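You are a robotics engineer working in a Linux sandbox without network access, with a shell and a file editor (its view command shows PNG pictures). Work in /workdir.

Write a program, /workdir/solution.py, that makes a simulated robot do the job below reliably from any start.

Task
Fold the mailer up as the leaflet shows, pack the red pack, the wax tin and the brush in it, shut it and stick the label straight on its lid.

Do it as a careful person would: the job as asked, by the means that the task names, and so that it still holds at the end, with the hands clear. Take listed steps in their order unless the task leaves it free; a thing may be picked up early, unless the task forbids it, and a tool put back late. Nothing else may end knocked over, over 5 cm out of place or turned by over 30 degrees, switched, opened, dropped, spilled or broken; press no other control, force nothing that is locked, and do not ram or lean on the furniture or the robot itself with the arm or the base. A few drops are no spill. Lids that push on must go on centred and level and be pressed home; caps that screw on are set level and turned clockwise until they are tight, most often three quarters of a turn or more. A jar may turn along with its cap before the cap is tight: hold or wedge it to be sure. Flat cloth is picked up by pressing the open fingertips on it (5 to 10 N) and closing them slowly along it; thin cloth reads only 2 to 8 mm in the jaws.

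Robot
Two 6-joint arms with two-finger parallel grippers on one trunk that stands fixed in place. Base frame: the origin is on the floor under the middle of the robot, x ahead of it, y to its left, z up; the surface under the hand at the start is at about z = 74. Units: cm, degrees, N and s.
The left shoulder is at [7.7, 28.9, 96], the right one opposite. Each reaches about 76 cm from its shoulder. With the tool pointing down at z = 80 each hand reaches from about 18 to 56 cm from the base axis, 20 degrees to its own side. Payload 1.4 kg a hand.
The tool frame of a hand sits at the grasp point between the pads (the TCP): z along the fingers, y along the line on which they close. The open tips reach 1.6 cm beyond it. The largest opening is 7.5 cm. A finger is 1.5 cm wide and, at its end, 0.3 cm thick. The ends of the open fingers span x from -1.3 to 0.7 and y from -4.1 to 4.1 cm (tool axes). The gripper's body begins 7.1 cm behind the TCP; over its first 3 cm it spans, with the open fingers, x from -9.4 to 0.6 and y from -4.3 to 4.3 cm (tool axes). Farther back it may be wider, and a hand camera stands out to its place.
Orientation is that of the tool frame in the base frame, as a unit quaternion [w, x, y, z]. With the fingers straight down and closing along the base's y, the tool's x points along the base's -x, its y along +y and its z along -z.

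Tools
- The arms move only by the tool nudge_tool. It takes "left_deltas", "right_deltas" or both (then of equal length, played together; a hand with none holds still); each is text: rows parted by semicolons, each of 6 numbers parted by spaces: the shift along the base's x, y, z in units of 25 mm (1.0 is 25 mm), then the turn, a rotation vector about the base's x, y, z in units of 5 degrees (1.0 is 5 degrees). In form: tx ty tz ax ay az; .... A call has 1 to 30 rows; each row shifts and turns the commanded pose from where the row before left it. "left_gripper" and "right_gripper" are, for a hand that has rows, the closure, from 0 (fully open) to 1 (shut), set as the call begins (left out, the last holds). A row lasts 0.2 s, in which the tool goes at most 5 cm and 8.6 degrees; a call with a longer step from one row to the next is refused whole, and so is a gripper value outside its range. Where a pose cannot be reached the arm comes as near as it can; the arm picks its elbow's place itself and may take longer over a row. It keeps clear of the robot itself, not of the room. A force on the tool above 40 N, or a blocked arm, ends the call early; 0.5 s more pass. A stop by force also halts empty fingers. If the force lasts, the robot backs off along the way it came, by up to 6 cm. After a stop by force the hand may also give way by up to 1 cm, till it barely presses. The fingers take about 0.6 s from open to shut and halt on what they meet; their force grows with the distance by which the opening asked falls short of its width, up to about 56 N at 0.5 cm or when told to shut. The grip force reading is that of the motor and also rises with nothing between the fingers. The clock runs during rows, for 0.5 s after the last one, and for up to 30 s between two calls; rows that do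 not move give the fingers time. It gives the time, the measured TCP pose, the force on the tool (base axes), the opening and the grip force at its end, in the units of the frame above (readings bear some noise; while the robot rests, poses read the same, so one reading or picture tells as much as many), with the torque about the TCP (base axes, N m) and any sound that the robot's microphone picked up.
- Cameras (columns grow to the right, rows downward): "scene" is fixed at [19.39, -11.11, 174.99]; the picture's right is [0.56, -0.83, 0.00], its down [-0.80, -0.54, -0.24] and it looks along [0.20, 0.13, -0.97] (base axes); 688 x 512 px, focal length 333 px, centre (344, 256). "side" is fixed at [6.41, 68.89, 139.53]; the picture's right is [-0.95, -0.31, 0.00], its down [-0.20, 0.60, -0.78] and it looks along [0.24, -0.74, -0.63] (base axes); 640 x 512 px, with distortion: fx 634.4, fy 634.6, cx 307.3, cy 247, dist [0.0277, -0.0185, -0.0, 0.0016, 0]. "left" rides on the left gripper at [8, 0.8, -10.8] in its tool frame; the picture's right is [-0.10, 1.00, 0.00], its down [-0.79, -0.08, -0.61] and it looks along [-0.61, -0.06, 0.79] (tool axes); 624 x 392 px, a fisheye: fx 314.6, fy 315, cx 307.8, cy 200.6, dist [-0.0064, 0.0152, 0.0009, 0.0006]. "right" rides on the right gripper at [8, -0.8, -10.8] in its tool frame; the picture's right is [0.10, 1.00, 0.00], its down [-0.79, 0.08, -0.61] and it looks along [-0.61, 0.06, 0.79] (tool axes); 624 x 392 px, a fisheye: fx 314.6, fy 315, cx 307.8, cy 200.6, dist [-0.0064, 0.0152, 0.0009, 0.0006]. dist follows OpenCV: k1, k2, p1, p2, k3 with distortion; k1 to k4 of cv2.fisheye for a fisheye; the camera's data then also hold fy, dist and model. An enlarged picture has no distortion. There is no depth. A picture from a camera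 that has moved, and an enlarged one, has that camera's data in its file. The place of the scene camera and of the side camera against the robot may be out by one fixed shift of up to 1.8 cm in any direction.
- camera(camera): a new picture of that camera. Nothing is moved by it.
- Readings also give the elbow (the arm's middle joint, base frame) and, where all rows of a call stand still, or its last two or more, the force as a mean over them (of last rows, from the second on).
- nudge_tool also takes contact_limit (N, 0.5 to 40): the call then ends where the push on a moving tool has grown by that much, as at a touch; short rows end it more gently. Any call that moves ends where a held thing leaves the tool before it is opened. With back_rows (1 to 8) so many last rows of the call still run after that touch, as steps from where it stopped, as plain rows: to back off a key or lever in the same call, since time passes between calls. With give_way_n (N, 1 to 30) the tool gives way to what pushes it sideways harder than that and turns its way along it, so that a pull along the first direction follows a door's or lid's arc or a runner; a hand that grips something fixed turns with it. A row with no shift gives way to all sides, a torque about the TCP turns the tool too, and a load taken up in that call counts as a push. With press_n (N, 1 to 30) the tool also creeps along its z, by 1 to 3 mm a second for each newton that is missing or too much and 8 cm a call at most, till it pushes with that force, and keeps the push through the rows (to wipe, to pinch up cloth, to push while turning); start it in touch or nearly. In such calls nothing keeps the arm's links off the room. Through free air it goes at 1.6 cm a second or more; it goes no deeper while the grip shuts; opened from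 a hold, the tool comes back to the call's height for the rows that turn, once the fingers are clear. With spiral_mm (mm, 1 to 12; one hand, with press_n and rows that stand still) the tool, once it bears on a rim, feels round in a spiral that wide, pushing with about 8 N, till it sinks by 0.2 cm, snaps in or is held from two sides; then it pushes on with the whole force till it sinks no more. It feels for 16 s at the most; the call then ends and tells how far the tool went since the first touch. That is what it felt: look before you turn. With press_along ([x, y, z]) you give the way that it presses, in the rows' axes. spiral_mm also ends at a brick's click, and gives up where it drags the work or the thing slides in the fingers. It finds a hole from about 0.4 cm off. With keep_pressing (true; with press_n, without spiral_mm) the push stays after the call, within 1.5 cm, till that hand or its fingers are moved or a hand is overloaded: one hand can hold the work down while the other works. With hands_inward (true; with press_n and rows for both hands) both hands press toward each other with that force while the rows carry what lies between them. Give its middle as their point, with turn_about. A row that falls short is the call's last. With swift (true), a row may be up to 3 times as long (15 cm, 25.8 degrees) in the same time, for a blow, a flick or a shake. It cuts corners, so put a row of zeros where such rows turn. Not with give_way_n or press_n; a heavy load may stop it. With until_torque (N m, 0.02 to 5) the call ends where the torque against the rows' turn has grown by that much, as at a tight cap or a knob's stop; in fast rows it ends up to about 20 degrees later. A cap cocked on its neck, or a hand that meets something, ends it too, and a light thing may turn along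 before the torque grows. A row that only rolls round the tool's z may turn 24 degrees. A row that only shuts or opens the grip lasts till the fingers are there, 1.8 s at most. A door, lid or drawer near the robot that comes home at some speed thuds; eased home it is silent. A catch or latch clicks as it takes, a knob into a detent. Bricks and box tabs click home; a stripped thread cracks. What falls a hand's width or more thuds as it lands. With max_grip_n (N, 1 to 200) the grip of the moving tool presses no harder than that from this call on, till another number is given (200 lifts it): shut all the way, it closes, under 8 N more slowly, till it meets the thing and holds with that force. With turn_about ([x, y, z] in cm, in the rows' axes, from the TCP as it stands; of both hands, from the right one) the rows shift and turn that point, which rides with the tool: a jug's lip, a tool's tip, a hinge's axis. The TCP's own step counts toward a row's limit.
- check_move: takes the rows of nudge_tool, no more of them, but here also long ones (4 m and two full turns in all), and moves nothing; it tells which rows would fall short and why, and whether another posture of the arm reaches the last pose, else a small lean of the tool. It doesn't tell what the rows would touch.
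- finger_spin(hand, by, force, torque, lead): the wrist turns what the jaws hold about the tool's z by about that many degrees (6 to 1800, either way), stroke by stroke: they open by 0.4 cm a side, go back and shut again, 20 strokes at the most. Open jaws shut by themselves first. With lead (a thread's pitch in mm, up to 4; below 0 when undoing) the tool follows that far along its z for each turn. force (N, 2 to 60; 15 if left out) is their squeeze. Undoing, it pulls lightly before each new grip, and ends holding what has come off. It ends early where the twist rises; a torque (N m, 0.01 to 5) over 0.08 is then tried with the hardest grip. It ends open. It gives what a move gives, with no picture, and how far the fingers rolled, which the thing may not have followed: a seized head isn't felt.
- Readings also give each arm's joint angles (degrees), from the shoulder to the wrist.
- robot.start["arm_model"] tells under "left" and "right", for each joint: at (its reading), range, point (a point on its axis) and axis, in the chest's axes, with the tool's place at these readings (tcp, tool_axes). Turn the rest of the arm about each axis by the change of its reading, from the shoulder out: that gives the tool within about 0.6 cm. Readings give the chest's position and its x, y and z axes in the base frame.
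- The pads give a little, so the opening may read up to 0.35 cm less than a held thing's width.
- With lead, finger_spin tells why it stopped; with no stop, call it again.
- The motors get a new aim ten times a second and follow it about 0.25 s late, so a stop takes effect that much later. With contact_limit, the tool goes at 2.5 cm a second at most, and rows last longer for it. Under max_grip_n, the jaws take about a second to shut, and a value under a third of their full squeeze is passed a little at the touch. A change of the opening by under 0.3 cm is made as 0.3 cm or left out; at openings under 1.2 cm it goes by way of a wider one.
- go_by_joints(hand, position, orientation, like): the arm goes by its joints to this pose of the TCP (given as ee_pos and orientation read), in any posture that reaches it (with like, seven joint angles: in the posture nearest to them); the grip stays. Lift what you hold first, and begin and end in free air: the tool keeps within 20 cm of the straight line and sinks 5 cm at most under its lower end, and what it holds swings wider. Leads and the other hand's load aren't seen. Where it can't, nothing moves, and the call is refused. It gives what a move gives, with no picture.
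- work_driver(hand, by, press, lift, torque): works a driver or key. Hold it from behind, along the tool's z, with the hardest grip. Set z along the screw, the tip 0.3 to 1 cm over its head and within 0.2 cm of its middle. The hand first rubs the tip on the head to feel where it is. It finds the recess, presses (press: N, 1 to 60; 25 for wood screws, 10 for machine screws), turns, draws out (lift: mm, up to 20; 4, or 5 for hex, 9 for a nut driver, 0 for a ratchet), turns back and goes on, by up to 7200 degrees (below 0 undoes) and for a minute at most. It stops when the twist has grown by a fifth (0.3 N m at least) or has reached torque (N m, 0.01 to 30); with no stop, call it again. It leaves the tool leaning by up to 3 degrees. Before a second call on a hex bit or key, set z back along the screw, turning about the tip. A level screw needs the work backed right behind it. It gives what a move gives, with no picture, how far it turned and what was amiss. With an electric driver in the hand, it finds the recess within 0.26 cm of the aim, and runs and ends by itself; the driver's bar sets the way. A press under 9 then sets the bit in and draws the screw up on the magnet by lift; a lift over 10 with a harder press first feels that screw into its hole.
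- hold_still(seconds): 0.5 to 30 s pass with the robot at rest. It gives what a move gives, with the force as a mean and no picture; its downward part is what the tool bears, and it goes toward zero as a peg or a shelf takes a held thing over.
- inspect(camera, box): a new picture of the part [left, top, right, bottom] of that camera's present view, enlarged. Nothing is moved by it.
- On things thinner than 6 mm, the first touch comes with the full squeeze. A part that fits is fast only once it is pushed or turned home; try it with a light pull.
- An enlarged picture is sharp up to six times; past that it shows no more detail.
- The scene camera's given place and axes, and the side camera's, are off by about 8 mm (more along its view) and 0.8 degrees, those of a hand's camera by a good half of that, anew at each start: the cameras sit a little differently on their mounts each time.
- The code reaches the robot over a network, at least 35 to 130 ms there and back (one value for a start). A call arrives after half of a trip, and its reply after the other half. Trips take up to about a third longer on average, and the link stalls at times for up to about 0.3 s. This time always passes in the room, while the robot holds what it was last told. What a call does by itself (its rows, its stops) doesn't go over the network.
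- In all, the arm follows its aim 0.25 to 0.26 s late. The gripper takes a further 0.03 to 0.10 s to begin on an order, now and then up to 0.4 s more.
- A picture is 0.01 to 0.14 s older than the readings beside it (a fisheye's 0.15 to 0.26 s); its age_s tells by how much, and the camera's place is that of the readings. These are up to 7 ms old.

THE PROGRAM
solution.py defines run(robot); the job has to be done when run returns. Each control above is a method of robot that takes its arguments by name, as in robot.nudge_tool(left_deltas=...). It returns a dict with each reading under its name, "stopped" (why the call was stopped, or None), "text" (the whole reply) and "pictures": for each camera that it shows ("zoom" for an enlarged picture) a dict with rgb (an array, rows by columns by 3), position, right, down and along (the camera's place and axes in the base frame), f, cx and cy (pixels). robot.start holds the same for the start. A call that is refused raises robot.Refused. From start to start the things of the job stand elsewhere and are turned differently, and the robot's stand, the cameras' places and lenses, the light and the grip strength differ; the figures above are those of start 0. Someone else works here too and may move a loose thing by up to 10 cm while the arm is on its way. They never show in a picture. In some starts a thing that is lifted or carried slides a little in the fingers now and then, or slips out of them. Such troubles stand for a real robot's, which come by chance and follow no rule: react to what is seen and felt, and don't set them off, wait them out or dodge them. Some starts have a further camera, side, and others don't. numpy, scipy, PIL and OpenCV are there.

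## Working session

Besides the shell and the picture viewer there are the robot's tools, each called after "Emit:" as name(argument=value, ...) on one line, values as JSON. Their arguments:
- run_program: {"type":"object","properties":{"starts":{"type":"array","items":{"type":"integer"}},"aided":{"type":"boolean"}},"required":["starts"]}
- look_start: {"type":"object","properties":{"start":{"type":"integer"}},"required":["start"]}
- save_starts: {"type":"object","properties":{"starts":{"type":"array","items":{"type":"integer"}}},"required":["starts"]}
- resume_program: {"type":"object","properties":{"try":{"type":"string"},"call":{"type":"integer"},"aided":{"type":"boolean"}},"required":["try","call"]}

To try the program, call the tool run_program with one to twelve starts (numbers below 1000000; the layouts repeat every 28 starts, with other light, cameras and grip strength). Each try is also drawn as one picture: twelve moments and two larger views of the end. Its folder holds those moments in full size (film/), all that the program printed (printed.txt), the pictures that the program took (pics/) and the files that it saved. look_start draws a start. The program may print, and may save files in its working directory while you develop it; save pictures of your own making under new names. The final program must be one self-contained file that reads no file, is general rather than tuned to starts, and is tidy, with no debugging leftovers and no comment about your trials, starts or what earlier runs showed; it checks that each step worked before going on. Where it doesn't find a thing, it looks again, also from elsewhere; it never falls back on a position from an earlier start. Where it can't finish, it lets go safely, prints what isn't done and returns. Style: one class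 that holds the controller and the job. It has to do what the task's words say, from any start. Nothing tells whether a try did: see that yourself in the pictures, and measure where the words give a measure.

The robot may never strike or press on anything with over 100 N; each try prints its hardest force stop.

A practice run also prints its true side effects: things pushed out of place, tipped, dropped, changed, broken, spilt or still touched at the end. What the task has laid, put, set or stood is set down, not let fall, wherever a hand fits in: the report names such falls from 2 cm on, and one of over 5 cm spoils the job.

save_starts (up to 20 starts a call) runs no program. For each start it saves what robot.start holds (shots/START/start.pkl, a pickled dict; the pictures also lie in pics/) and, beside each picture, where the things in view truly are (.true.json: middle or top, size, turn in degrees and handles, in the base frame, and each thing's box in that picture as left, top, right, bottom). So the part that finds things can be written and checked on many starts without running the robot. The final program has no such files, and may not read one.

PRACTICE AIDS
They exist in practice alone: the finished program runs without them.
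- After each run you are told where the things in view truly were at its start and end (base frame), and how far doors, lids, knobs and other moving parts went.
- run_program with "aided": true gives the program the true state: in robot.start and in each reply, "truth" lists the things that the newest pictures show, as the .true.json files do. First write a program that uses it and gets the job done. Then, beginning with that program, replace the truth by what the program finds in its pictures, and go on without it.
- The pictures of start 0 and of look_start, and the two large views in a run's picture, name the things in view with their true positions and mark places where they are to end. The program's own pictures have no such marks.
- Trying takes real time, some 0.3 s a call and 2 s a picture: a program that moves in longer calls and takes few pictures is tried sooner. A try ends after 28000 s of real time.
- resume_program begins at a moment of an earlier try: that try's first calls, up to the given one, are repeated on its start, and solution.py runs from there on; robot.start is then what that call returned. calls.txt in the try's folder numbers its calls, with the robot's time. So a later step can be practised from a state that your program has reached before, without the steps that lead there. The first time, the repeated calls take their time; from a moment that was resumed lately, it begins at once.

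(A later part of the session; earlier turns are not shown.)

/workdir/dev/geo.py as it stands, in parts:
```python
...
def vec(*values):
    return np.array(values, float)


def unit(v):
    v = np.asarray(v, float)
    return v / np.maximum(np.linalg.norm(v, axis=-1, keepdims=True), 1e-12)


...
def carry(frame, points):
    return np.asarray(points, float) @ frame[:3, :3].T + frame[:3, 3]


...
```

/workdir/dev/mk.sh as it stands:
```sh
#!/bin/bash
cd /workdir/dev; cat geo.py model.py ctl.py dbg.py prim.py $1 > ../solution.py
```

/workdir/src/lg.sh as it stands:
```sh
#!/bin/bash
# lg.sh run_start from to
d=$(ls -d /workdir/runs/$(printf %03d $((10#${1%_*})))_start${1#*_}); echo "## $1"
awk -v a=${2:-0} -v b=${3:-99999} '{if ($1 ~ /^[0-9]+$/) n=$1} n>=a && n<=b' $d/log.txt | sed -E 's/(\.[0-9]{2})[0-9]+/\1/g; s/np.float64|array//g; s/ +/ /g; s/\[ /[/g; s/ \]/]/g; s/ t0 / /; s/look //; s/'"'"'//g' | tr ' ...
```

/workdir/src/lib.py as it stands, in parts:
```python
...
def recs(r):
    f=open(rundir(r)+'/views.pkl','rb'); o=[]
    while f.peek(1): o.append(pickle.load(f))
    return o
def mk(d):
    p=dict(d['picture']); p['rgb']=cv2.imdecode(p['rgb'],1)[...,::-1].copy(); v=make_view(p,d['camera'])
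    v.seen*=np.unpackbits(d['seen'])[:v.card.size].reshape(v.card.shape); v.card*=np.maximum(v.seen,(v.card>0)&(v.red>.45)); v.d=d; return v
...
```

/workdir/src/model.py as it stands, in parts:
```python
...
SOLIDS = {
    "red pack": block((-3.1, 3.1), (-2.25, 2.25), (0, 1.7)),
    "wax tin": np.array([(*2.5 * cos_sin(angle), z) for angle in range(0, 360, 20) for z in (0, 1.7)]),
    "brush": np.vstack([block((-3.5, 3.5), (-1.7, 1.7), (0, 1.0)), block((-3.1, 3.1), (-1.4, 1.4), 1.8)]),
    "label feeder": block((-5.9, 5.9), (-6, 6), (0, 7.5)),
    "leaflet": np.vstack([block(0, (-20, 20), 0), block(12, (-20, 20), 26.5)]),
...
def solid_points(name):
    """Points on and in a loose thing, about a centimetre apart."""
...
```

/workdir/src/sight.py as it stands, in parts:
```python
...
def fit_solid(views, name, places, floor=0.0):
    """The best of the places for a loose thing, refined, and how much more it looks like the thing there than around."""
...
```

```bash
cd /workdir/src; ./lg.sh 120_6 835 935; ./lg.sh 120_14 1000 1100; ./lg.sh 120_19 800 975;  ./lg.sh 120_1 709 765; cat > t13.py <<'EOF'
from lib import *
import lib
S={}
for st in (0,5,6,14,19):
  for d in recs('120_%d'%st):
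    if d['name']=='right' and 'wax tin' in d['things'] and 'wax tin' in d['fresh'] and d['G'] is not None and np.linalg.norm(d['camera'][:3,3]-d['things']['wax tin'][:3,3])<26 and not d['asked']:
        v=mk(d); t=carry(d['G'],d['fresh']['wax tin']['centre']); w=unit((t-d['camera'][:3,3])[:2]); near=np.linalg.norm(d['camera'][:3,3]-t)<20
        for z0 in (0,1.0,1.3):
            lib.SOLIDS['wax tin'][::2,2]=z0; lib.solid_points.cache_clear(); f,sh=fit_solid([v],'wax tin',[vec(*t[:2],0)]); e=f[:2,3]-t[:2]
            if sh>.3: S.setdefault((bool(near),z0),[]).append((e@w,np.linalg.norm(e),sh))
for k in sorted(S): print(k,len(S[k]),np.mean(S[k],0),np.max(S[k],0))
EOF
python3 t13.py
```

```text
## 120_6
835 [39.8 -1.3 -5.8] TF=32|837 held right 0.46|841 [39.5 -4.7 9.2] t3 BW=91 L=48 s0.84 TF?27/32|849 l0 [-0.5 0.1 0.2] 7.04 0.46 [40.8 -6.1 6.2] L=53 TF=82|854 [40.8 -6.1 6.2] TF=41 BW?96/91 TF?49/41|854 held right 0.46|858 [40.8 -6.1 6.2] |866 l0 [-0. 0.5 -0.1] 7.04 0.46 [40.9 -6. 4.2] TF=113|869 l6 [0.5 0.8 0.] 7.04 0.46 [41. -6.1 3.2] L=57 TF=116|872 l12 [0.7 0.8 -0.1] 7.04 0.46 [41.1 -6. 2.2] L=64|875 l18 [0.8 0.8 0.3] 7.08 0.46 [41.2 -6.1 2.2] L=70|880 [41. -6. 2.2] t1 TF=104 TF?95/104|893 [40.5 -6.8 -0.8] L=91 RLW=103 TF=88|903 [40.5 -6.7 -0.8] |913 [40.5 -6.7 -0.8] |923 [40.5 -6.7 -0.8] |933 [40.5 -6.7 -1.8] | Trouble the lid is not shut insist|
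## 120_14
1003 [40.3 -4.1 5.5] BW=91 L=48|1011 l0 [-0.3 0.2 0.4] 7.05 0.51 [41.3 -4.9 4.5] L=52 TF=91|1016 [41.3 -4.8 3.5] TF=45|1016 held right 0.51|1020 [41.3 -4.8 3.5] |1028 l0 [-0.3 0.8 -0.3] 7.05 0.51 [41.4 -4.8 2.5] TF=108|1031 l6 [0.3 1. -0.2] 7.05 0.51 [41.7 -4.8 1.5] L=56|1034 l12 [0.4 1. -0.3] 7.05 0.51 [41.8 -4.9 0.5] L=62|1037 l18 [0.7 0.9 0.1] 7.05 0.51 [41.9 -4.9 0.5] L=69 TF=112|1042 [41.7 -4.8 0.5] t1 TF=104 TF?99/104|1055 [41.4 -5.2 -0.5] L=91 RLW=103 TF=88|1055 DONE shutting it|1057 label plan left 1 -30 68 40 [41.24 -5.36 -1.54]|1066 under 4.03 1.82 [41.4 -5.2 -0.5] |1070 pinched 0.04 1.82 [41.4 -5.2 -0.5] |1075 peeled 0.04 1.82 [41.4 -5.2 -0.5] |1079 [41.4 -5.2 -0.5] |1082 SHORT arm can row 11 (row 11: the arm would meet the other arm; short by 0.5 cm and 1.0 degrees)|1082 sight -4.0 [553. 151. 401. 77. 500. 247. 373. 160.] [44. 73. 17. 84. 107. -56.]|1084 label [-1.35 0. -1.5 4.5]|1086 air -92.0 0.04 0.0 [41.4 -5.2 -0.5] |1087 SHORT e arm can row 1 (row 1: the arm would meet the other arm; short by 1.4 cm and 1.0 degrees)| Trouble left hand out of reach, approached as far as the arm can row 1 (row 1: the arm would meet the other send|1087 STOP 126.0 27.0 [label, retry, fetch_label, go, move]|1088 SHORT e arm can row 1 (row 1: the arm would meet the other arm; short by 0.9 cm and 1.0 degrees)|1090 SHORT e arm can row 1 (row 1: the arm would meet the other arm; short by 2.4 cm and 1.0 degrees)| Trouble left hand out of reach, approached as far as the arm can row 1 (row 1: the arm would meet the other send|1090 STOP 126.0 27.0 [withdraw, <lambda>, let_go, go, move]|1094 SHORT row 3 (row 3: joint 4 at its end (1 is at the shoulder); short by 1.1 cm and 2.0 degrees)| Trouble right hand out of reach, approached as far as the arm can row 3 (row 3: joint 4 at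 its end (1 is at send|1094 STOP 126.0 25.0 [withdraw, <lambda>, let_go, go, move]|
## 120_19
800 held right 0.5|804 [40.7 -3.5 5.] L=49 TF?26/32|814 l0 [0.1 -0. 0.1] 7.04 0.5 [41.1 -3.7 5.] L=52 TF=116|819 [41.1 -3.7 5.] TF=60|819 held right 0.5|823 [41.1 -3.7 5.] |834 l0 [0.1 0.5 -0.5] 7.04 0.5 [41.3 -3.7 4.] TF=116|837 l6 [0.6 0.7 -0.4] 7.04 0.5 [41.6 -3.9 2.] L=57|840 l12 [0.8 0.6 -0.3] 7.07 0.5 [41.6 -3.9 1.] L=63|843 l18 [1. 0.6 0.2] 7.1 0.5 [42. -4.1 0.] L=70|848 [41.8 -3.9 1.] t1 TF=104 TF?99/104|861 [41.6 -4.3 -1.] L=91 RLW=103 TF=88|861 DONE shutting it|863 label plan left -1 -15 40 40 [42. -5. -24.]|873 slid [42. -5.66 -24.]|878 [43.1 -5.8 -18.] LIW=88 LWT=92 RIW=86 RWT=94|878 label plan left -1 -15 40 40 [43.11 -5.81 -18.]|888 under 4.0 0.0 [43.1 -5.8 -18.] |892 pinched 0.03 0.0 [43.1 -5.8 -18.] |897 peeled 0.03 0.0 [43.1 -5.8 -18.] |901 [43.1 -5.8 -18.] |906 sight -8.0 [505. 97. 341. 58. 484. 185. 350. 134.] [28. 64. 24. 84. 84. -31.]|908 label [1.2 0.22 4.5 11.25]|910 air -106.0 0.03 0.0 [43.1 -5.8 -18.] |915 sight -9.0 [505. 98. 341. 58. 483. 186. 349. 135.] [28. 64. 24. 84. 84. -31.]|917 label [-1.5 -0.53 -12.38 -1.5]|919 air -111.0 0.03 0.0 [43.1 -5.8 -18.] |924 sight -9.0 [505. 98. 341. 59. 484. 186. 349. 135.] [28. 64. 24. 84. 84. -31.]|926 label [0.38 0.15 9. 6.75]|928 air -102.0 0.03 0.0 [43.1 -5.8 -18.] |942 left it 1.43 0.0 [43.1 -5.8 -18.] |949 [43.1 -5.8 -18.] |971 sight -8.0 [351. -13. 237. 71. 387. 49. 285. 121.] [24. 62. 30. 84. 72. -9.]|973 label [-0.82 0.67 0. 0.]|973 DONE labelling it|
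## 120_1
709 [39.4 -24.3 6.9] BW=89|709 DONE folding the mailer|713 [39.4 -24.3 6.9] ERR [-0.6 0. 2.7] s0.84 TF?24/-0 L?3/-1|718 there red pack 0.9 [0.2 0.]|721 held right 4.44|726 held right 4.43|731 [38.9 -23.7 3.9] L?3/-1 TF?42/-0|752 there wax tin 0.72 [-1. 5.5]|759 there wax tin 0.68 [-0.1 -1.2]|763 there wax tin 0.69 [0.1 0.2]|
(False, 0) 28 [0.47 0.48 0.72] [2.46 2.46 0.74]
(False, 1.0) 28 [0.05 0.19 0.78] [0.26 0.5  0.79]
(False, 1.3) 28 [-0.06  0.21  0.79] [0.14 0.84 0.82]
(True, 0) 27 [1.3  1.35 0.66] [1.64 1.64 0.87]
(True, 1.0) 27 [0.08 0.23 0.76] [0.3  0.57 0.87]
(True, 1.3) 27 [-0.24  0.29  0.79] [-0.03  0.79  0.87]
```

```bash
cd /workdir/src && wc -l *.py | tail -40 && cat mk.sh && cat ctl.py
```

```text
    23 const.py
   274 ctl.py
    25 dry.py
     3 e.py
    14 e1.py
     3 e2.py
    12 e3.py
     8 ed.py
   285 finish.py
   452 fold.py
   188 geo.py
    79 harness.py
    20 lib.py
   156 model.py
     5 p_.py
   126 plan.py
   162 see.py
   300 sight.py
    15 t10.py
     5 t11.py
     6 t12.py
    11 t13.py
    10 t14.py
     4 t2.py
    13 t3.py
    18 t4.py
    14 t5.py
    28 t6.py
     8 t7.py
    20 t8.py
    20 t9.py
    11 v1.py
     7 v2.py
  2325 total
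#!/bin/bash
cd /workdir/src; cat geo.py model.py sight.py const.py ctl.py see.py plan.py fold.py finish.py harness.py ${1:-e.py} > ../solution.py; python3 -m py_compile ../solution.py


class Trouble(Exception):
    """A step did not work out."""


class MailerJob:
    """Drives both arms; folds, packs, shuts and labels the mailer."""

    def __init__(self, robot):
        self.robot = robot
        self.reply = robot.start
        self.arms = {name: make_arm(robot.start, name) for name in HANDS}
        self.left, self.right = self.arms.values()
        for arm in self.arms.values():
            arm.command = read_pose(robot.start, arm.name)
            arm.trim = np.zeros(6)
            arm.push = np.zeros(3)
            arm.mount = inverse(arm.command) @ camera_pose(robot.start["pictures"][arm.name])
            arm.tips = None
            arm.adrift = False
        self.scene_error = np.eye(4)
        self.cameras = HANDS
        self.box = on_table(33, 0)
        self.folds = dict.fromkeys(PANELS, 0.0)
        self.things = {}
        self.bare = None
        self.clicked = False
        self.nip_places = {name: cycle((-0.75, -1.0, -0.5)) for name in PANELS}
        self.scan_shifts = cycle(((0, 0, 0), (0, 0, 0), (0, 5, -4), (4, -4, -2), (-4, 0, -5)))
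        self.take(robot.start)

    # Motion

    def take(self, reply):
        self.reply = reply
        self.clicked |= "click" in reply.get("text", "")
        for arm in self.arms.values():
            angles = np.array(reply[arm.name + "_joint angles"])[JOINTS]
            tool, places, axes = chain(arm, angles)
            slope = np.c_[np.radians(np.cross(axes, tool[:3, 3] - places)), axes].T
            miss = difference(read_pose(reply, arm.name), tool)
            arm.angles = angles + np.clip(np.linalg.lstsq(slope, miss, rcond=1e-3)[0], -0.06, 0.06)
            arm.width = reply[arm.name + "_gripper_width"]
        return reply

    def where(self, arm):
        return true_pose(arm, arm.angles, arm.way)

    def aimed(self, arm):
        return true_pose(arm, arm.aim, 0.0)

    def order(self, arm, aim, push):
        """The pose to command so that the arm comes to rest at `aim` and pushes with `push`."""
        tool, places, axes = chain(arm, aim)
        friction = FRICTION * vec(1, 0.3 + 0.07 * weight_torques(arm, aim)[1], 1, 1, 1, 1)
        lead = DROOP + arm.trim + arm.way * (friction + PLAY)
        angles = aim + lead + np.cross(axes, tool[:3, 3] - places) @ push / 100 / GAIN
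        return chain(arm, np.clip(angles, arm.limits[:, 0] - 0.5, arm.limits[:, 1] + 0.5))[0]

    def send(self, orders, rest=2, **options):
        """Play lists of commanded poses, one list for each hand named."""
        arms = [self.arms[name] for name in orders]
        ahead = list(zip(*(poses + poses[-1:] * rest for poses in orders.values())))
        while ahead:
            rows, done, last = [], [], [arm.command for arm in arms]
            for index, poses in enumerate(ahead):
                steps = np.array([difference(*pair) for pair in zip(poses, last)])
                parts = int(max(1, np.ceil(np.linalg.norm(steps.reshape(-1, 2, 3), axis=2) / vec(4.9, 8.4)).max()))
                if len(rows) + parts > 30:
                    break
                rows, done, last = rows + [steps / parts / np.repeat([2.5, 5], 3)] * parts, done + [index] * parts, poses
            text = {arm.name + "_deltas": ";".join(" ".join("%.5f" % x for x in row[i]) for row in rows) for i, arm in enumerate(arms)}
            try:
                reply = self.take(self.robot.nudge_tool(**text, **options))
            except self.robot.Refused as refusal:
                reply = {**self.reply, "stopped": str(refusal)}
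            short = [key + " " + str(reply[key]) for key in reply if "out of reach" in key]
            if short: self.log('SHORT', short[0][-90:])
            for arm in arms:
                arm.adrift |= bool(short)
            short = [text for text in short for cm, degrees in re.findall(r"by ([\d.]+) cm and ([\d.]+) deg", text)
                     if float(cm) > 1 or float(degrees) > 5]
            for arm, commanded in zip(arms, last):
                arm.command = read_pose(reply, arm.name) if reply["stopped"] or short else commanded
            if "left the tool" in (reply["stopped"] or ""):
                row = re.search(r"row (\d+)", reply["stopped"])
                ahead = ahead[done[int(row[1]) - 1 if row else -1]:]
            elif reply["stopped"] or short:
                for arm in arms:
                    arm.aim, arm.push, arm.trim = arm.angles.copy(), np.zeros(3), np.zeros(6)
                raise Trouble(reply["stopped"] or short[0])
            else:
                ahead = ahead[done[-1] + 1:]

    def move(self, paths, speed=8.0, push=None, grip=None, within=None, **options):
        """Lead the real tools through lists of poses, all hands in step."""
        paths = {name: [self.aimed(self.arms[name])] + (list(p) if isinstance(p, list) else [p]) for name, p in paths.items()}
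        tracks = {name: [] for name in paths}
        stages = max(map(len, paths.values())) - 1
        ramp = max(np.linalg.norm((push or {}).get(name, 0) - self.arms[name].push) for name in paths) / 2.0
        for k in range(stages):
            legs = {name: (p[min(k, len(p) - 1)], p[min(k + 1, len(p) - 1)]) for name, p in paths.items()}
            gaps = {name: difference(b, a) for name, (a, b) in legs.items()}
            count = int(max(1, ramp / stages, *(np.ceil(max(np.linalg.norm(g[:3]) / (0.2 * speed), np.linalg.norm(g[3:]) / min(7.5, 1.2 * speed)))
                                 for g in gaps.values())))
            for name in paths:
                tracks[name] += [shifted(legs[name][0], gaps[name] * (i + 1) / count) for i in range(count)]
        aims = {}
        for name, track in tracks.items():
            aims[name] = [self.arms[name].aim]
            for goal in track:
                aim, miss = solve(self.arms[name], goal, aims[name][-1])
                if miss > 0.5:
                    raise Trouble("the %s arm cannot reach %s %s" % (name, goal[:3, 3].round(), aim.round()))
                aims[name].append(aim)
        self.play(aims, push, grip, within, **options)

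    def play(self, aims, push=None, grip=None, within=None, **options):
        """Lead the arms through lists of joint angles."""
        orders = {}
        for name in aims:
            arm = self.arms[name]
            pushes = np.linspace(arm.push, (push or {}).get(name, np.zeros(3)), len(aims[name]))
            orders[name] = []
            for aim, arm.push in zip(aims[name][1:], pushes[1:]):
                way = np.clip(arm.way + (aim - arm.aim) / 0.1, -1, 1)
                arm.trim *= np.exp(-np.abs(aim - arm.aim) / 8 - np.abs(way - arm.way))
                arm.aim, arm.way = aim, way
                orders[name].append(self.order(arm, aim, arm.push))
        options.update({name + "_gripper": float(np.clip(1 - width / 7.5, 0, 1)) for name, width in (grip or {}).items()})
        self.send(orders, **options)
        if within:
            self.settle(list(aims), within)

    def settle(self, names, within):
        """In free air, correct the commands till the tools rest where they should."""
        for _ in range(3):
            orders = {}
            for name in names:
                arm = self.arms[name]
                if np.linalg.norm(difference(self.aimed(arm), self.where(arm))[:3]) > within:
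                    miss = arm.aim + PLAY * arm.way - arm.angles
                    off = np.abs(miss) > vec(0.15, 0.2, 0.2, 0.35, 0.4, 0.8)
                    same = miss * arm.way > 0
                    arm.trim = np.where(off, np.where(same, arm.trim + 0.8 * miss, -0.1 * np.sign(miss)), arm.trim)
                    arm.way = np.where(off, np.sign(miss), arm.way)
                    orders[name] = [self.order(arm, arm.aim, arm.push)]
            if not orders:
                break
            self.send(orders)

    def urge(self, goals, most=16, axes=(0, 0, 1), rounds=6, **options):
        """Bring hands to poses against a resistance along the given axes, pushing harder where they fall short."""
        push = {name: self.arms[name].push for name in goals}
        for _ in range(rounds):
            self.move(goals, 4, push, **options)
            misses = {name: (goal - self.where(self.arms[name]))[:3, 3] * axes for name, goal in goals.items()}
            push = {name: np.clip(push[name] + np.clip(2.6 * miss, -3, 3), -most, (most, most, 0)) for name, miss in misses.items()}
            if all(np.linalg.norm(push[name] - self.arms[name].push) < 0.9 for name in goals):
                break

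    def postures(self, arm, goal, slack=0.4):
        """Joint angles that reach the goal, or None."""
        wrist = carry(goal, (-4.4, 0, -16.6)) - arm.points[0]
        seed = vec(np.degrees(np.arctan2(wrist[1], wrist[0])), 25, 100, 45, 90, 0)
        halfway = shifted(goal, difference(true_pose(arm, seed, 0.0), goal) / 2)
        angles, miss = solve(arm, goal, solve(arm, halfway, seed)[0])
        return angles if miss < slack else None

    def route(self, arm, goal, width, extra):
        """Joint angles along a way to the goal that keeps clear of everything known."""
        end = self.postures(arm, goal)
        if end is None:
            raise Trouble("the %s arm cannot reach %s" % (arm.name, goal[:3, 3].round()))
        obstacles = self.obstacles(arm)
        wide = max(arm.width, width or 0)
        nodes = [arm.aim, end]
        ends = [(self.aimed(arm), room(arm, arm.aim, wide, obstacles)), (goal, room(arm, end, wide, obstacles))]

        def marks(angles):
            return carry(chain(arm, angles)[0], [(0, 0, 0), (10, 0, -12), (-9, 0, -8)])

        def free(a, b):
            count = int(max(np.abs(b - a) @ vec(0.7, 0.5, 0.5, 0.4, 0.3, 0.2) / 2.0, 2))
            for share in np.random.default_rng(0).permutation(np.arange(1, count + 1) / count):
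                angles = a + (b - a) * share
                due = min(gap - 0.25 + 0.15 * np.linalg.norm(marks(angles) - marks(node), axis=1).min() for node, (_, gap) in zip(nodes, ends))
                if room(arm, angles, wide, obstacles) < min(2.0 + extra, due):
                    return False
            return True

        known, rng = {}, np.random.default_rng(1)
        for attempt in range(6):
            for node, (frame, _) in zip(nodes[:2], ends):
                steps = [np.r_[UP * rise - back * frame[:3, 2], 0, 0, 0] for rise, back in ((6, 0), (14, 0), (24, 0), (0, 7), (8, 8))]
                if attempt > 1:
                    steps = rng.normal((-2, 6 * arm.side, 12, 0, -10, 0), (7, 10, 8, 15, 15, 25), (8, 6))
                nodes += [solve(arm, shifted(frame, step), node)[0] for step in steps if attempt]
            flat = np.array([marks(node).ravel() for node in nodes])
            cost = cdist(flat, flat) + 0.1 * cdist(nodes, nodes) + 5
            while True:
                for (i, j), passable in known.items():
                    cost[i, j] = cost[j, i] = cost[i, j] * passable
                before = dijkstra(cost, indices=1, return_predecessors=True)[1]
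                if before[0] < 0:
                    break
                route = [0]
                while route[-1] != 1:
                    route.append(before[route[-1]])
                legs = list(zip(route, route[1:]))
                if all(known[leg] if leg in known else known.setdefault(leg, free(nodes[leg[0]], nodes[leg[1]])) for leg in legs):
                    aims = [arm.aim]
                    for i, j in legs:
                        count = int(max(np.linalg.norm(marks(nodes[i]) - marks(nodes[j]), axis=1).max() / 2.6, np.abs(nodes[i] - nodes[j]).max() / 7)) + 1
                        aims += [*np.linspace(nodes[i], nodes[j], count + 1)[1:], nodes[j]]
                    return aims
        raise Trouble("no clear way for the %s arm to %s" % (arm.name, goal[:3, 3].round()))

    def anchor(self, arm):
        """Name the commanded pose outright, as it is in doubt after a move that fell short."""
        command = self.order(arm, arm.aim, np.zeros(3))
        x, y, z, w = Rotation.from_matrix(command[:3, :3]).as_quat().tolist()
        with suppress(self.robot.Refused):
            self.take(self.robot.go_by_joints(hand=arm.name, position=command[:3, 3].tolist(), orientation=[w, x, y, z],
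                                              like=list(self.reply[arm.name + "_joint angles"])))
            arm.command, arm.adrift = command, False

    def travel(self, arm, goal, grip=None, extra=0.0, **options):
        for attempt in range(3):
            if arm.adrift:
                self.anchor(arm)
            aims = self.route(arm, goal, grip, extra + attempt)
            try:
                return self.play({arm.name: aims}, grip=None if grip is None else {arm.name: grip}, **options)
            except Trouble:
                if attempt == 2:
                    raise

    def obstacles(self, arm, but=None):
        other = self.other(arm)
        found = [balls(block((15.5, 13, 10, 7, 4), np.arange(-42, 42, 2), (80.2, 82.7, 85.2)), 2),
                 balls(block(6, (-30, 30), (88, 92, 96)), 7.5), arm_balls(other, other.angles), hand_balls(self.where(other))]
        if "label feeder" not in self.things:
            found.append(balls(block(np.arange(20, 60, 4), np.arange(-40, 56, 4), TABLE + 3), 4.7))
        found.append(balls(self.mailer_points(self.box), CARD / 2))
        return np.vstack(found + [balls(carry(frame, solid_points(name)), 0.3) for name, frame in self.things.items() if name != but])

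    def other(self, arm):
        return self.left if arm is self.right else self.right

    def at(self, point, rotation, tip=TIP):
        return self.box @ tip_at(point, rotation, tip)

    def go(self, arm, path, speed=12, press=None, grip=None, **options):
        """Move one hand; `press` is a downward force, or a force in the mailer's frame."""
        push = None if press is None else {arm.name: -UP * press if np.isscalar(press) else self.box[:3, :3] @ press}
        self.move({arm.name: path}, speed, push, None if grip is None else {arm.name: grip}, **options)

    def jaws(self, arm, width, force=200):
        """Set the opening; under a force limit the fingers are slow, so wait till they stand."""
        for rest in (4, 5, 4, 4):
            before = arm.width
            self.move({arm.name: self.aimed(arm)}, push={arm.name: arm.push}, grip={arm.name: width}, max_grip_n=force, rest=rest)
            if force == 200 or arm.width < width + 0.35 or before - arm.width < 0.9:
                break

    def rise(self, arm, height):
        if arm.push.any():
            self.go(arm, pose(0.7 * UP) @ self.where(arm), speed=3, rest=0)
        self.go(arm, pose(height * UP) @ self.aimed(arm))

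    def park(self, arm):
        self.travel(arm, pose((32, 40 * arm.side, 97), lean(arm, 50, 5)), 7.5, max_grip_n=200)
```

```bash
cd /workdir/src && cat fold.py
```

```text
    # Moves on the mailer, all in its own frame

    def insist(self, what, step, done, tries=4):
        """Repeat a step till its check holds."""
        for _ in range(tries):
            if done():
                return
            try:
                step()
            except Trouble:
                self.withdraw()
                self.look()
        if not done():
            raise Trouble(what)

    def retry(self, step, tries=3):
        """Repeat a step that checks itself till it runs through."""
        for left in range(tries)[::-1]:
            try:
                return step()
            except Trouble:
                if not left:
                    raise
                self.withdraw()
                with suppress(Trouble):
                    self.look()

    def let_go(self, arm, width=3.5, back=0.0, up=0.0):
        self.go(arm, self.where(arm), rest=0)
        self.jaws(arm, width)
        self.go(arm, pose(up * UP) @ self.aimed(arm) @ pose(-back * UP))

    def withdraw(self):
        for move in (lambda arm: self.let_go(arm, max(3.0, arm.width + 1), 2, 4), self.stand_by):
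            for arm in self.arms.values():
                try:
                    move(arm)
                except Trouble:
                    self.take(self.robot.nudge_tool(**{arm.name + "_deltas": ";".join(["0 %.1f 0.6 0 0 0" % (0.2 * arm.side)] * 3)}))
                    arm.command, arm.aim = read_pose(self.reply, arm.name), arm.angles.copy()

    def stand_by(self, arm):
        """Put a hand beside the mailer, where its camera overlooks it."""
        self.travel(arm, pose((max(self.box[0, 3], 34), self.box[1, 3] + 20 * arm.side, TABLE + 19), lean(arm, 80, 15)))

    def overlook(self, *names):
        for arm in self.arms.values():
            self.stand_by(arm)
        self.look(*names)

    def slide(self, place):
        """Slide the blank, or the shut mailer, to a place under the fingertips of both hands."""
        flat, angles = [(0.5, 14.5, 0.4)], (60, 22, 8)
        if self.folds["lid"] > 60:
            flat, angles = [(0, 8.5, LID + 0.1)], (20, 18, 8)
        elif max(self.folds.values()) < 20:
            flat += [(9, 12.5, 0.4), (18, 12, 0.4)]
        points = {name: min((vec(u, arm.side * v, z) for u, v, z in flat), key=lambda point: abs(carry(self.box, point)[0] - 34))
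                  for name, arm in self.arms.items()}

        def spots(height=0):
            return {name: self.at(points[name] + height * UP, lean(arm, *angles), (0.3, 0, 1.55)) for name, arm in self.arms.items()}

        for name, goal in spots(2.5 + self.folds["base"] / 9).items():
            self.travel(self.arms[name], goal, 0, max_grip_n=200)
        self.move(spots(), 3, dict.fromkeys(HANDS, -10 * UP))
        start = place_of(self.box)
        place = place + np.clip(place - start, (-1.3, -1.3, 0), (0, 1.3, 0))
        for stage in np.linspace(start, place, int(np.abs(place - start) @ vec(0.2, 0.2, 0.05)) + 2)[1:]:
            self.box = on_table(*stage)
            self.urge(spots(), 8, (1, 1, 0), 2)
        self.urge(spots(), 8, (1, 1, 0), 3)
        self.log('slid', place)
        self.move({name: pose(0.6 * UP) @ self.where(arm) for name, arm in self.arms.items()}, 3, rest=0)
        self.move(spots(9))
        self.look()

    def pin(self, arm, u, v, force, angles=(90, 20), width=0):
        """Hold the blank down under the fingertips."""
        spot = self.at((u, arm.side * v, 0.5), lean(arm, *angles))
        self.travel(arm, pose(UP * (1.5 + (5.65 - u) * max(0, self.folds["base"]) / 45)) @ spot, width, max_grip_n=200)
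        self.go(arm, spot, 3, force)

    def nip(self, arm, name, along, rotation):
        """Lift a flat flap off the table: pinch it between its edge and its hinge, and tip the hand inward."""
        panel = PANELS[name]
        width, inward = panel.length + 1.25, -np.sign(rotation[:, 1] @ panel.out)
        inner, outer = vec(0.5, inward * width / 2, 1.6), vec(0.5, -inward * width / 2, 1.6)

        def spot(distance, z, tilt, tip=inner):
            return self.at(beside(panel, along, distance, z), turn(-panel.axis * tilt) @ rotation, tip)

        def felt(tip):
            point = carry(inverse(self.box) @ self.where(arm), tip)
            return (point - panel.point) @ panel.out, point[2]

        wanted = aim = next(self.nip_places[name])
        self.travel(arm, spot(panel.length + 1, 3, 8, outer), width, max_grip_n=200)
        self.go(arm, spot(panel.length + 1, 0.8, 8, outer), within=0.25)
        self.go(arm, spot(panel.length + 1, -0.2, 8, outer), 3, 5)
        table = felt(outer)[1]
        for _ in range(4):
            self.go(arm, spot(aim, table + 0.9, -1), 3)
            self.go(arm, spot(aim, table + 0.2, -1), 3, 6)
            landed, card = felt(inner)
            self.log('touch', aim, landed, card - table)
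            if abs(landed - wanted) < 0.22:
                break
            aim += 0.8 * (wanted - landed)
        self.go(arm, spot(aim, card - 0.1, np.degrees((card - table) / width)), 3, 20)
        self.log('nip', name, felt(inner)[0])
        self.go(arm, self.aimed(arm), press=20, grip=panel.length - 0.25, max_grip_n=8, rest=5)
        pivot = carry(self.aimed(arm), (0.5, inward * arm.width / 2, 1.6))
        self.go(arm, [about(pivot, self.box[:3, :3] @ panel.axis * tilt) @ self.aimed(arm) for tilt in np.linspace(6, 39, 6)], press=12, rest=0)
        self.jaws(arm, 7.5)
        self.rise(arm, 2)
        self.go(arm, spot(aim, 8, 0))

    def sweep_ear(self, arm):
        """With the blank held down, get a fingertip under a raised back ear and lay it right over."""
        name, other = arm.name + " back ear", self.other(arm)
        panel = PANELS[name]

        def spot(x, z, roll):
            return self.at(beside(panel, (8.5, 0), x, z + 0.3 + roll / 250), lean(arm, 0, 25, roll))

        rising = [(panel.length - 0.7, 0.5)] + [panel.length * cos_sin(angle) - (0.8, 0.5) for angle in (20, 35, 50, 65, 78)]
        rising = rising[min(3, int(max(0, self.folds[name] - 20) / 15)):]
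        laying = [spot(*(3.65 * cos_sin(angle) + (0, 0.5)), 5) for angle in np.linspace(110, 174, 5)]
        self.travel(arm, spot(rising[0][0] + 1.9, 4, 30), 0, max_grip_n=200)
        self.pin(other, 2.5, 8, 16, (50, 26, 8))
        self.go(arm, spot(rising[0][0] + 1.9, rising[0][1] - 0.1, 30), within=0.2)
        self.go(arm, [spot(*point, 30) for point in rising] + [spot(-0.6, 3.65, 18)] + laying, 5)
        self.go(arm, laying[-1], press=2 + 5 * (self.folds[name] > 60), rest=3)
        self.go(arm, laying[::-1] + [spot(2.5, 4, 5), spot(3, 9, 5)])
        self.rise(other, 9)

    def fold_back_ear(self, arm):
        name = arm.name + " back ear"

        def step():
            self.arrange("back ears")
            if self.folds[name] < 6:
                self.stand_by(self.other(arm))
                self.nip(arm, name, (8, 0), lean(arm, 0, 10))
            else:
                self.sweep_ear(arm)
            self.look(name)

        self.insist("the %s is not folded" % name, step, lambda: self.folds[name] > 82, 8)

    def reach_of(self, arm, spot, tilts):
        """The last of the tilts at which the arm still reaches `spot(tilt)` with some to spare."""
        angles, last = arm.aim, tilts[0]
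        for tilt in tilts:
            angles, miss = solve(arm, spot(tilt + 3), angles)
            if miss > 0.1 or angles[2] > max(152, arm.aim[2]) or clearance(arm.side, spot(tilt), 1, CHEST) < 2:
                break
            last = tilt
        return last

    def sweep_front(self, arm):
        """Hook one finger under the raised front wall and stand it up; with the other finger on the base, lay it right over."""
        other, panel = self.other(arm), PANELS["front wall"]

        def spot(x, z, tilt, finger=3.75):
            return self.at(beside(panel, (0, 3 * arm.side), x, z + CARD), turn((0, tilt, 0)) @ lean(arm, 90, 28), (0.5, -arm.side * finger, 1.6))

        rising = [(4.9, 0.05, -25), (3.6, 2, -25), (2.3, 3.2, -20), (0.8, 3.9, -10), (-0.5, 4.2, 0)]
        rising = rising[int(np.clip((self.folds["front wall"] - 15) / 20, 0, 3)):]
        x, z, tilt = rising[0]
        self.travel(arm, spot(x + 2.2, z + 3, tilt), 7.5, max_grip_n=200)
        self.pin(other, 2.7, 8, 22, (90, 34), 4.2)
        self.go(arm, spot(x + 2.2, z, tilt), within=0.2)
        self.go(arm, [spot(*point) for point in rising], 5, (2, 0, 0), rest=0)
        self.urge({arm.name: spot(*rising[-1])}, 7, (1, 1, 0), 3)
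        top = self.reach_of(arm, lambda tilt: spot(-7.3, 0, tilt, -3.75), range(22, 35, 3))
        self.urge({arm.name: spot(-7.3, 0.8, top, -3.75)}, 7, (1, 1, 0), 3)
        self.go(arm, spot(-7.3, -0.1, top, -3.75), 3, (3, 0, -24))
        landed = carry(inverse(self.box) @ self.where(arm), (0.5, arm.side * 3.75, 1.6))[0] + 5.65
        self.peek('stood %.1f %d' % (landed, top))
        if landed < 6.4:
            raise Trouble("the front wall did not give way")
        self.go(arm, spot(-landed, -0.1, top, -3), 2, (5, 0, -24), 6, max_grip_n=25)
        self.rise(other, 9)
        for width in (5, landed - 3.6):
            self.go(arm, spot(-landed, -0.1, top - 2, -width / 2), 2, (5, 0, -24), width, rest=4)
        self.go(arm, spot(-landed, -0.1, 22, -3.75), 4, 10, 7.5)
        self.go(arm, [spot(0.5, 4, 20), spot(2, 4.5, 0), spot(2, 9, 0)], 6)

    def front_spot(self, arm, z, tilt):
        return self.box @ about(PANELS["front wall"].point, (0, tilt, 0)) @ tip_at((-5.65, arm.side * 5.2, z), lean(arm, 90, 35))

    def held(self, arm, least, most):
        self.log('held', arm.name, arm.width)
        if not least < arm.width < most:
            raise Trouble("the %s hand does not hold what it should" % arm.name)

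    def fold_front_wall(self):
        def step():
            self.prepare_front()
            arm = self.right if self.box[1, 3] > -2 else self.left
            self.stand_by(self.other(arm))
            if self.folds["front wall"] < 8:
                self.nip(arm, "front wall", (0, 6.5 * arm.side), lean(arm, 90, 18))
            else:
                self.sweep_front(arm)
            self.look("front wall")

        self.insist("the front wall is not folded", step, lambda: self.folds["front wall"] > 73, 10)

    def fold_front_ear(self, arm):
        """While the other hand holds the front wall, wrap its ear around with one finger and pinch the fold."""
        name, other = arm.name + " front ear", self.other(arm)

        def spot(u, v, z=2.6):
            return self.at((u, arm.side * v, z), lean(arm, 90, 40), (-1, arm.side * 2.3, 1.55))

        def step():
            self.prepare_front()
            self.travel(arm, spot(-8.5, 11.8, 10), 4.6, max_grip_n=200)
            self.travel(other, self.front_spot(other, 9, -6), 4, max_grip_n=200, within=0.25)
            self.go(other, self.front_spot(other, 3.2, -6))
            self.jaws(other, 0, 30)
            self.held(other, 0.1, 0.7)
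            self.go(other, self.aimed(other), press=3)
            self.go(arm, spot(-8.5, 11.8), within=0.3)
            self.go(arm, [spot(-5, 11.8), spot(-3.2, 11.2), spot(-2.7, 9.5), spot(-3, 7.8), spot(-3.3, 6.9)], 5)
            self.jaws(arm, 0, 20)
            self.held(arm, 0.38, 1.6)
            self.folds[name] = 95
            self.jaws(arm, 4.6)
            self.go(arm, [spot(-2.9, 9), spot(-2.9, 11.2), spot(-2.9, 11.2, 10)], 8)
            self.go(other, self.front_spot(other, 3.2, 5), 4, (1, 0, -5))
            self.let_go(other, up=8)
            self.look("front wall")

        self.insist("the %s is not folded" % name, step, lambda: self.folds[name] > 82)

    def ear_spot(self, arm, wall, ear, level):
        """The pose of a hand on a back ear at these angles; it points straight down where the wall stands at `level`."""
        name = arm.name + " back ear"
        upright = panel_frame(name, {"back wall": level, name: 90})
        grasp = inverse(self.box @ upright) @ self.at(carry(upright, (8.4, arm.side * 12.4, 0.15)), lean(arm))
        return self.box @ panel_frame(name, {"back wall": wall, name: ear}) @ grasp

    def take_ear(self, arm, pitch):
        """Take a back ear as a handle, at this pitch or the least that can be reached; gives the `level` of the hold."""
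        for level in self.folds["back wall"] - pitch - np.arange(0, 40, 3):
            spot = self.ear_spot(arm, self.folds["back wall"], np.clip(self.folds[arm.name + " back ear"], 80, 94), level)
            angles = self.postures(arm, pose(4 * UP) @ spot, 0.1)
            if angles is not None and angles[2] > 35:
                break
        self.travel(arm, pose(4 * UP) @ spot, 4, max_grip_n=200, within=0.25)
        self.go(arm, spot, 6)
        self.jaws(arm, 0)
        self.log('level', level)
        self.held(arm, 0.1, 0.7)
        return level

    def turn_back(self, arm, angle, level, press=4):
        self.go(arm, [self.ear_spot(arm, stage, 88, level) for stage in np.linspace(self.folds["back wall"], angle, 8)[1:]], 4, press)
        self.folds["back wall"] = angle - 3

    def crease_back(self, arm):
        """While the other hand pins the blank, turn the back wall up by its ear as far as this arm can, and ease it back."""
        level = self.take_ear(arm, -26)
        top = self.reach_of(arm, lambda angle: self.ear_spot(arm, angle, 88, level), np.linspace(level + 10, min(92, level + 49), 16))
        self.turn_back(arm, top, level)
        self.peek('top')
        self.turn_back(arm, 0.6 * top, level)
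        self.let_go(arm, 3.5, 2, 4)
        self.stand_by(arm)
        self.look()

    def wall_spot(self, arm, u, z, pitch):
        return self.at((u, arm.side * 9.4, z), lean(arm, 0, pitch))

    def stand_back(self, arm):
        """Stand the back wall up hand over hand, and end with this hand holding it just short of upright."""
        other, angle = self.other(arm), 87
        self.stand_by(other)
        self.pin(arm, -2.5, 14.5, 8)
        self.look()
        level = self.take_ear(other, -14)
        self.turn_back(other, min(level + 48, 64), level)
        self.rise(arm, 9)
        self.look()
        level = self.take_ear(arm, self.folds["back wall"] - 50)
        self.let_go(other, 3.5, 5, 2)
        for _ in range(4):
            self.turn_back(arm, angle, level)
            self.look()
            miss = 87 - self.folds["back wall"]
            self.log('miss', angle, miss)
            if abs(miss) < 1.5:
                break
            angle += np.clip(miss, -5, 5)

    def square_up(self, arm):
        """Bring the front and back walls upright, and end with this hand pinching the two ears on its side, its tips on the base."""
        other, spot = self.other(arm), partial(self.wall_spot, arm, pitch=40)
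        self.stand_back(other)
        self.travel(arm, spot(-1.5, 9), 3.5, max_grip_n=200, within=0.25)
        self.go(arm, spot(-1, 3), 6, within=0.2)
        self.jaws(arm, 0, 10)
        self.urge({arm.name: spot(-0.6, 1.3)}, 8, rounds=4)
        self.let_go(arm, 2.4)
        self.look("front wall")
        self.go(arm, spot(0.4, 0.8 + np.clip(0.09 * (86 - self.folds["front wall"]), 0, 1.2)), 6, within=0.2)
        self.jaws(arm, 0, 7)
        self.go(arm, spot(0.4, 0.7), 3, 10)
        self.jaws(arm, 0)
        self.held(arm, 0.1, 0.7)
        self.let_go(other, 3.5, 5, 2)
        self.stand_by(other)
        self.look("front wall")

    def side_spot(self, arm, v, z, roll, pitch=32, u=-1.3, width=0.0):
        return self.at((u, arm.side * v, z), lean(arm, 0, pitch, roll), (0.3, arm.side * width / 2, 1.55))

    def curl_side(self, arm):
        """The other hand tilts the mailer by its far side; this one scoops the flat side up and curls it over the ears."""
        other, spot = self.other(arm), partial(self.side_spot, arm)
        hold = self.aimed(other)
        self.travel(arm, spot(24.5, 4, 42, 10), 0, max_grip_n=200)
        self.go(arm, spot(24.5, 1.2, 42, 10), within=0.25)
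        self.go(other, self.box @ about(vec(0, other.side * 10, 0), (9 * arm.side, 0, 0)) @ inverse(self.box) @ hold, 3)
        self.go(arm, [spot(20.5, 1.4, 42, 10), spot(20.3, 3.5, 42, 10)], 5)
        self.go(other, hold, press=8)
        self.go(arm, [spot(18, 7.3, 42, 12), spot(14.5, 9.9, 38, 25), spot(10, 11.6, 35), spot(7, 10.8, 25), spot(5, 8.5, 18)], 5)
        self.go(arm, [spot(v, z, 18) for v, z in ((4.4, 6.6), (4.4, 5.3), (4.9, 4.2), (5.6, 3.3))], 4, 2)
        self.peek('curled')
        self.go(arm, [spot(4.9, 4.5, 18), spot(5, 8, 18), spot(9, 10.5, 25), spot(17, 10.5, 30, 20), spot(21, 9, 35, 16)], 6)

    def jaw_spot(self, arm, v, z, roll, width=1.0):
        return self.side_spot(arm, v, z, roll, 16 if v > 15 else 24, -1.2 - width / 4, width)

    def clamp_side(self, arm):
        """Stand a curled side up with one finger, and bring its inner wall down with the other."""
        jaw = partial(self.jaw_spot, arm, width=5)
        self.travel(arm, jaw(21, 7, 35), 5, max_grip_n=200)
        self.go(arm, jaw(17, 4, 35), within=0.25)
        self.go(arm, [jaw(13.5, 4.2, 35), jaw(11.2, 5, 30), jaw(9.9, 4.6, 20)], 5)
        for width, z in ((4.7, 4.2), (3.9, 3.3), (2.9, 2.7), (2, 2.2)):
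            self.urge({arm.name: jaw(10, z, 0, width=width)}, 8, rounds=3, grip={arm.name: width}, max_grip_n=14)

    def seat_tabs(self, arm):
        """Squeeze the foot of the inner wall over the slots, and draw it down till its tabs click."""
        for force in (28, 36, 45):
            self.go(arm, self.jaw_spot(arm, 10, 1.7, 10), 3, grip=1.8, max_grip_n=force)
            self.jaws(arm, 0, force)
            self.held(arm, 0.6, 3)
            self.go(arm, self.jaw_spot(arm, 10, 1.7, -6), 3, grip=0, rest=4)
            self.log('squeezed', arm.width)
            self.jaws(arm, 0, force / 2 if arm.width < 1.3 else force)
            self.go(arm, self.jaw_spot(arm, 10, 0.7, -1), 3, 0.55 * force, rest=4)
            if self.clicked:
                break
            self.peek('no click')

    def fold_side(self, arm):
        """While the other hand holds the far side, roll this side over its ears till its tabs are home."""
        parts, self.clicked = [arm.name + part for part in (" outer wall", " wall top", " inner wall")], False
        for _ in range(4):
            with suppress(Trouble):
                if self.folds[parts[0]] < 40:
                    self.curl_side(arm)
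                    self.folds.update(zip(parts, (50, 50, 15)))
                if self.folds[parts[0]] < 80:
                    self.clamp_side(arm)
                else:
                    self.straddle(arm)
                self.folds.update(zip(parts, (90, 81, 99)))
                self.seat_tabs(arm)
            self.let_go(arm, 4, up=8)
            self.stand_by(arm)
            self.look(*parts[:1 if self.clicked else 3])
            for force in (16, 28):
                if self.folds[parts[0]] > 80 and not self.clicked:
                    self.press_ridge(arm, force)
            if self.folds[parts[0]] > 80 and self.clicked:
                self.folds.update(zip(parts, (90, 81, 99)))
                self.let_go(self.other(arm), 3.5, 3, 5)
                self.stand_by(self.other(arm))
                return self.look()
        raise Trouble("the %s side is not locked" % arm.name)

    def straddle(self, arm):
        self.travel(arm, self.wall_spot(arm, -2, 9, 30), 4, max_grip_n=200, within=0.25)
        self.go(arm, self.wall_spot(arm, -0.7, 2.6, 30), 6)

    def press_ridge(self, arm, force):
        self.travel(arm, self.at((-1.4, arm.side * 9.3, 9), lean(arm, 90, 8)), 2.5, max_grip_n=200)
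        self.go(arm, pose(-1.5 * UP) @ self.aimed(arm), within=0.2)
        self.go(arm, pose(-0.8 * UP) @ self.aimed(arm), 3, force)
        self.rise(arm, 4)
        self.stand_by(arm)

    def take_side(self, stage):
        """Take the finished right side, draw the mailer to its place for a stage and hold it down there."""
        arm, place = self.right, self.make_room(stage)
        self.straddle(arm)
        self.jaws(arm, 0)
        self.held(arm, 0.5, 1.5)
        grasp, stages = inverse(self.box) @ self.aimed(arm), np.linspace(place_of(self.box), place, 5)
        self.box = on_table(*place)
        self.go(arm, [on_table(*stage) @ grasp for stage in stages], 5, 1)
        self.go(arm, self.aimed(arm), press=8)
        self.look()

    def prepare_front(self):
        """Bring the front wall into reach; if the leaflet leaves no room for that, crease the back wall so that the lid stands up."""
        for _ in range(3):
            wall, cramped = self.folds["back wall"], self.choose_place("front")[0] > 4
            if self.folds["base"] < 8 and (wall > 31 or wall < 5 and not cramped):
                break
            self.arrange("back wall")
            arm = self.right if self.box[1, 3] > 0 else self.left
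            self.stand_by(arm)
            self.pin(self.other(arm), 0, 14.5, 6, (80, 20))
            self.look()
            self.crease_back(arm)
            self.rise(self.other(arm), 9)
        self.arrange("front")

    def arrange(self, stage):
        for _ in range(3):
            place = self.make_room(stage)
            if np.allclose(place, place_of(self.box)):
                break
            self.slide(place)

    def fold_right_side(self):
        if self.folds["right outer wall"] < 20:
            self.arrange("right side")
        self.square_up(self.left)
        self.fold_side(self.right)

    def fold_left_side(self):
        self.take_side("left side")
        self.fold_side(self.left)

    def fold_up(self):
        for arm in self.arms.values():
            self.fold_back_ear(arm)
        self.fold_front_wall()
        for arm in self.arms.values():
            self.fold_front_ear(arm)
        self.retry(self.fold_right_side, 4)
        self.retry(self.fold_left_side)
```

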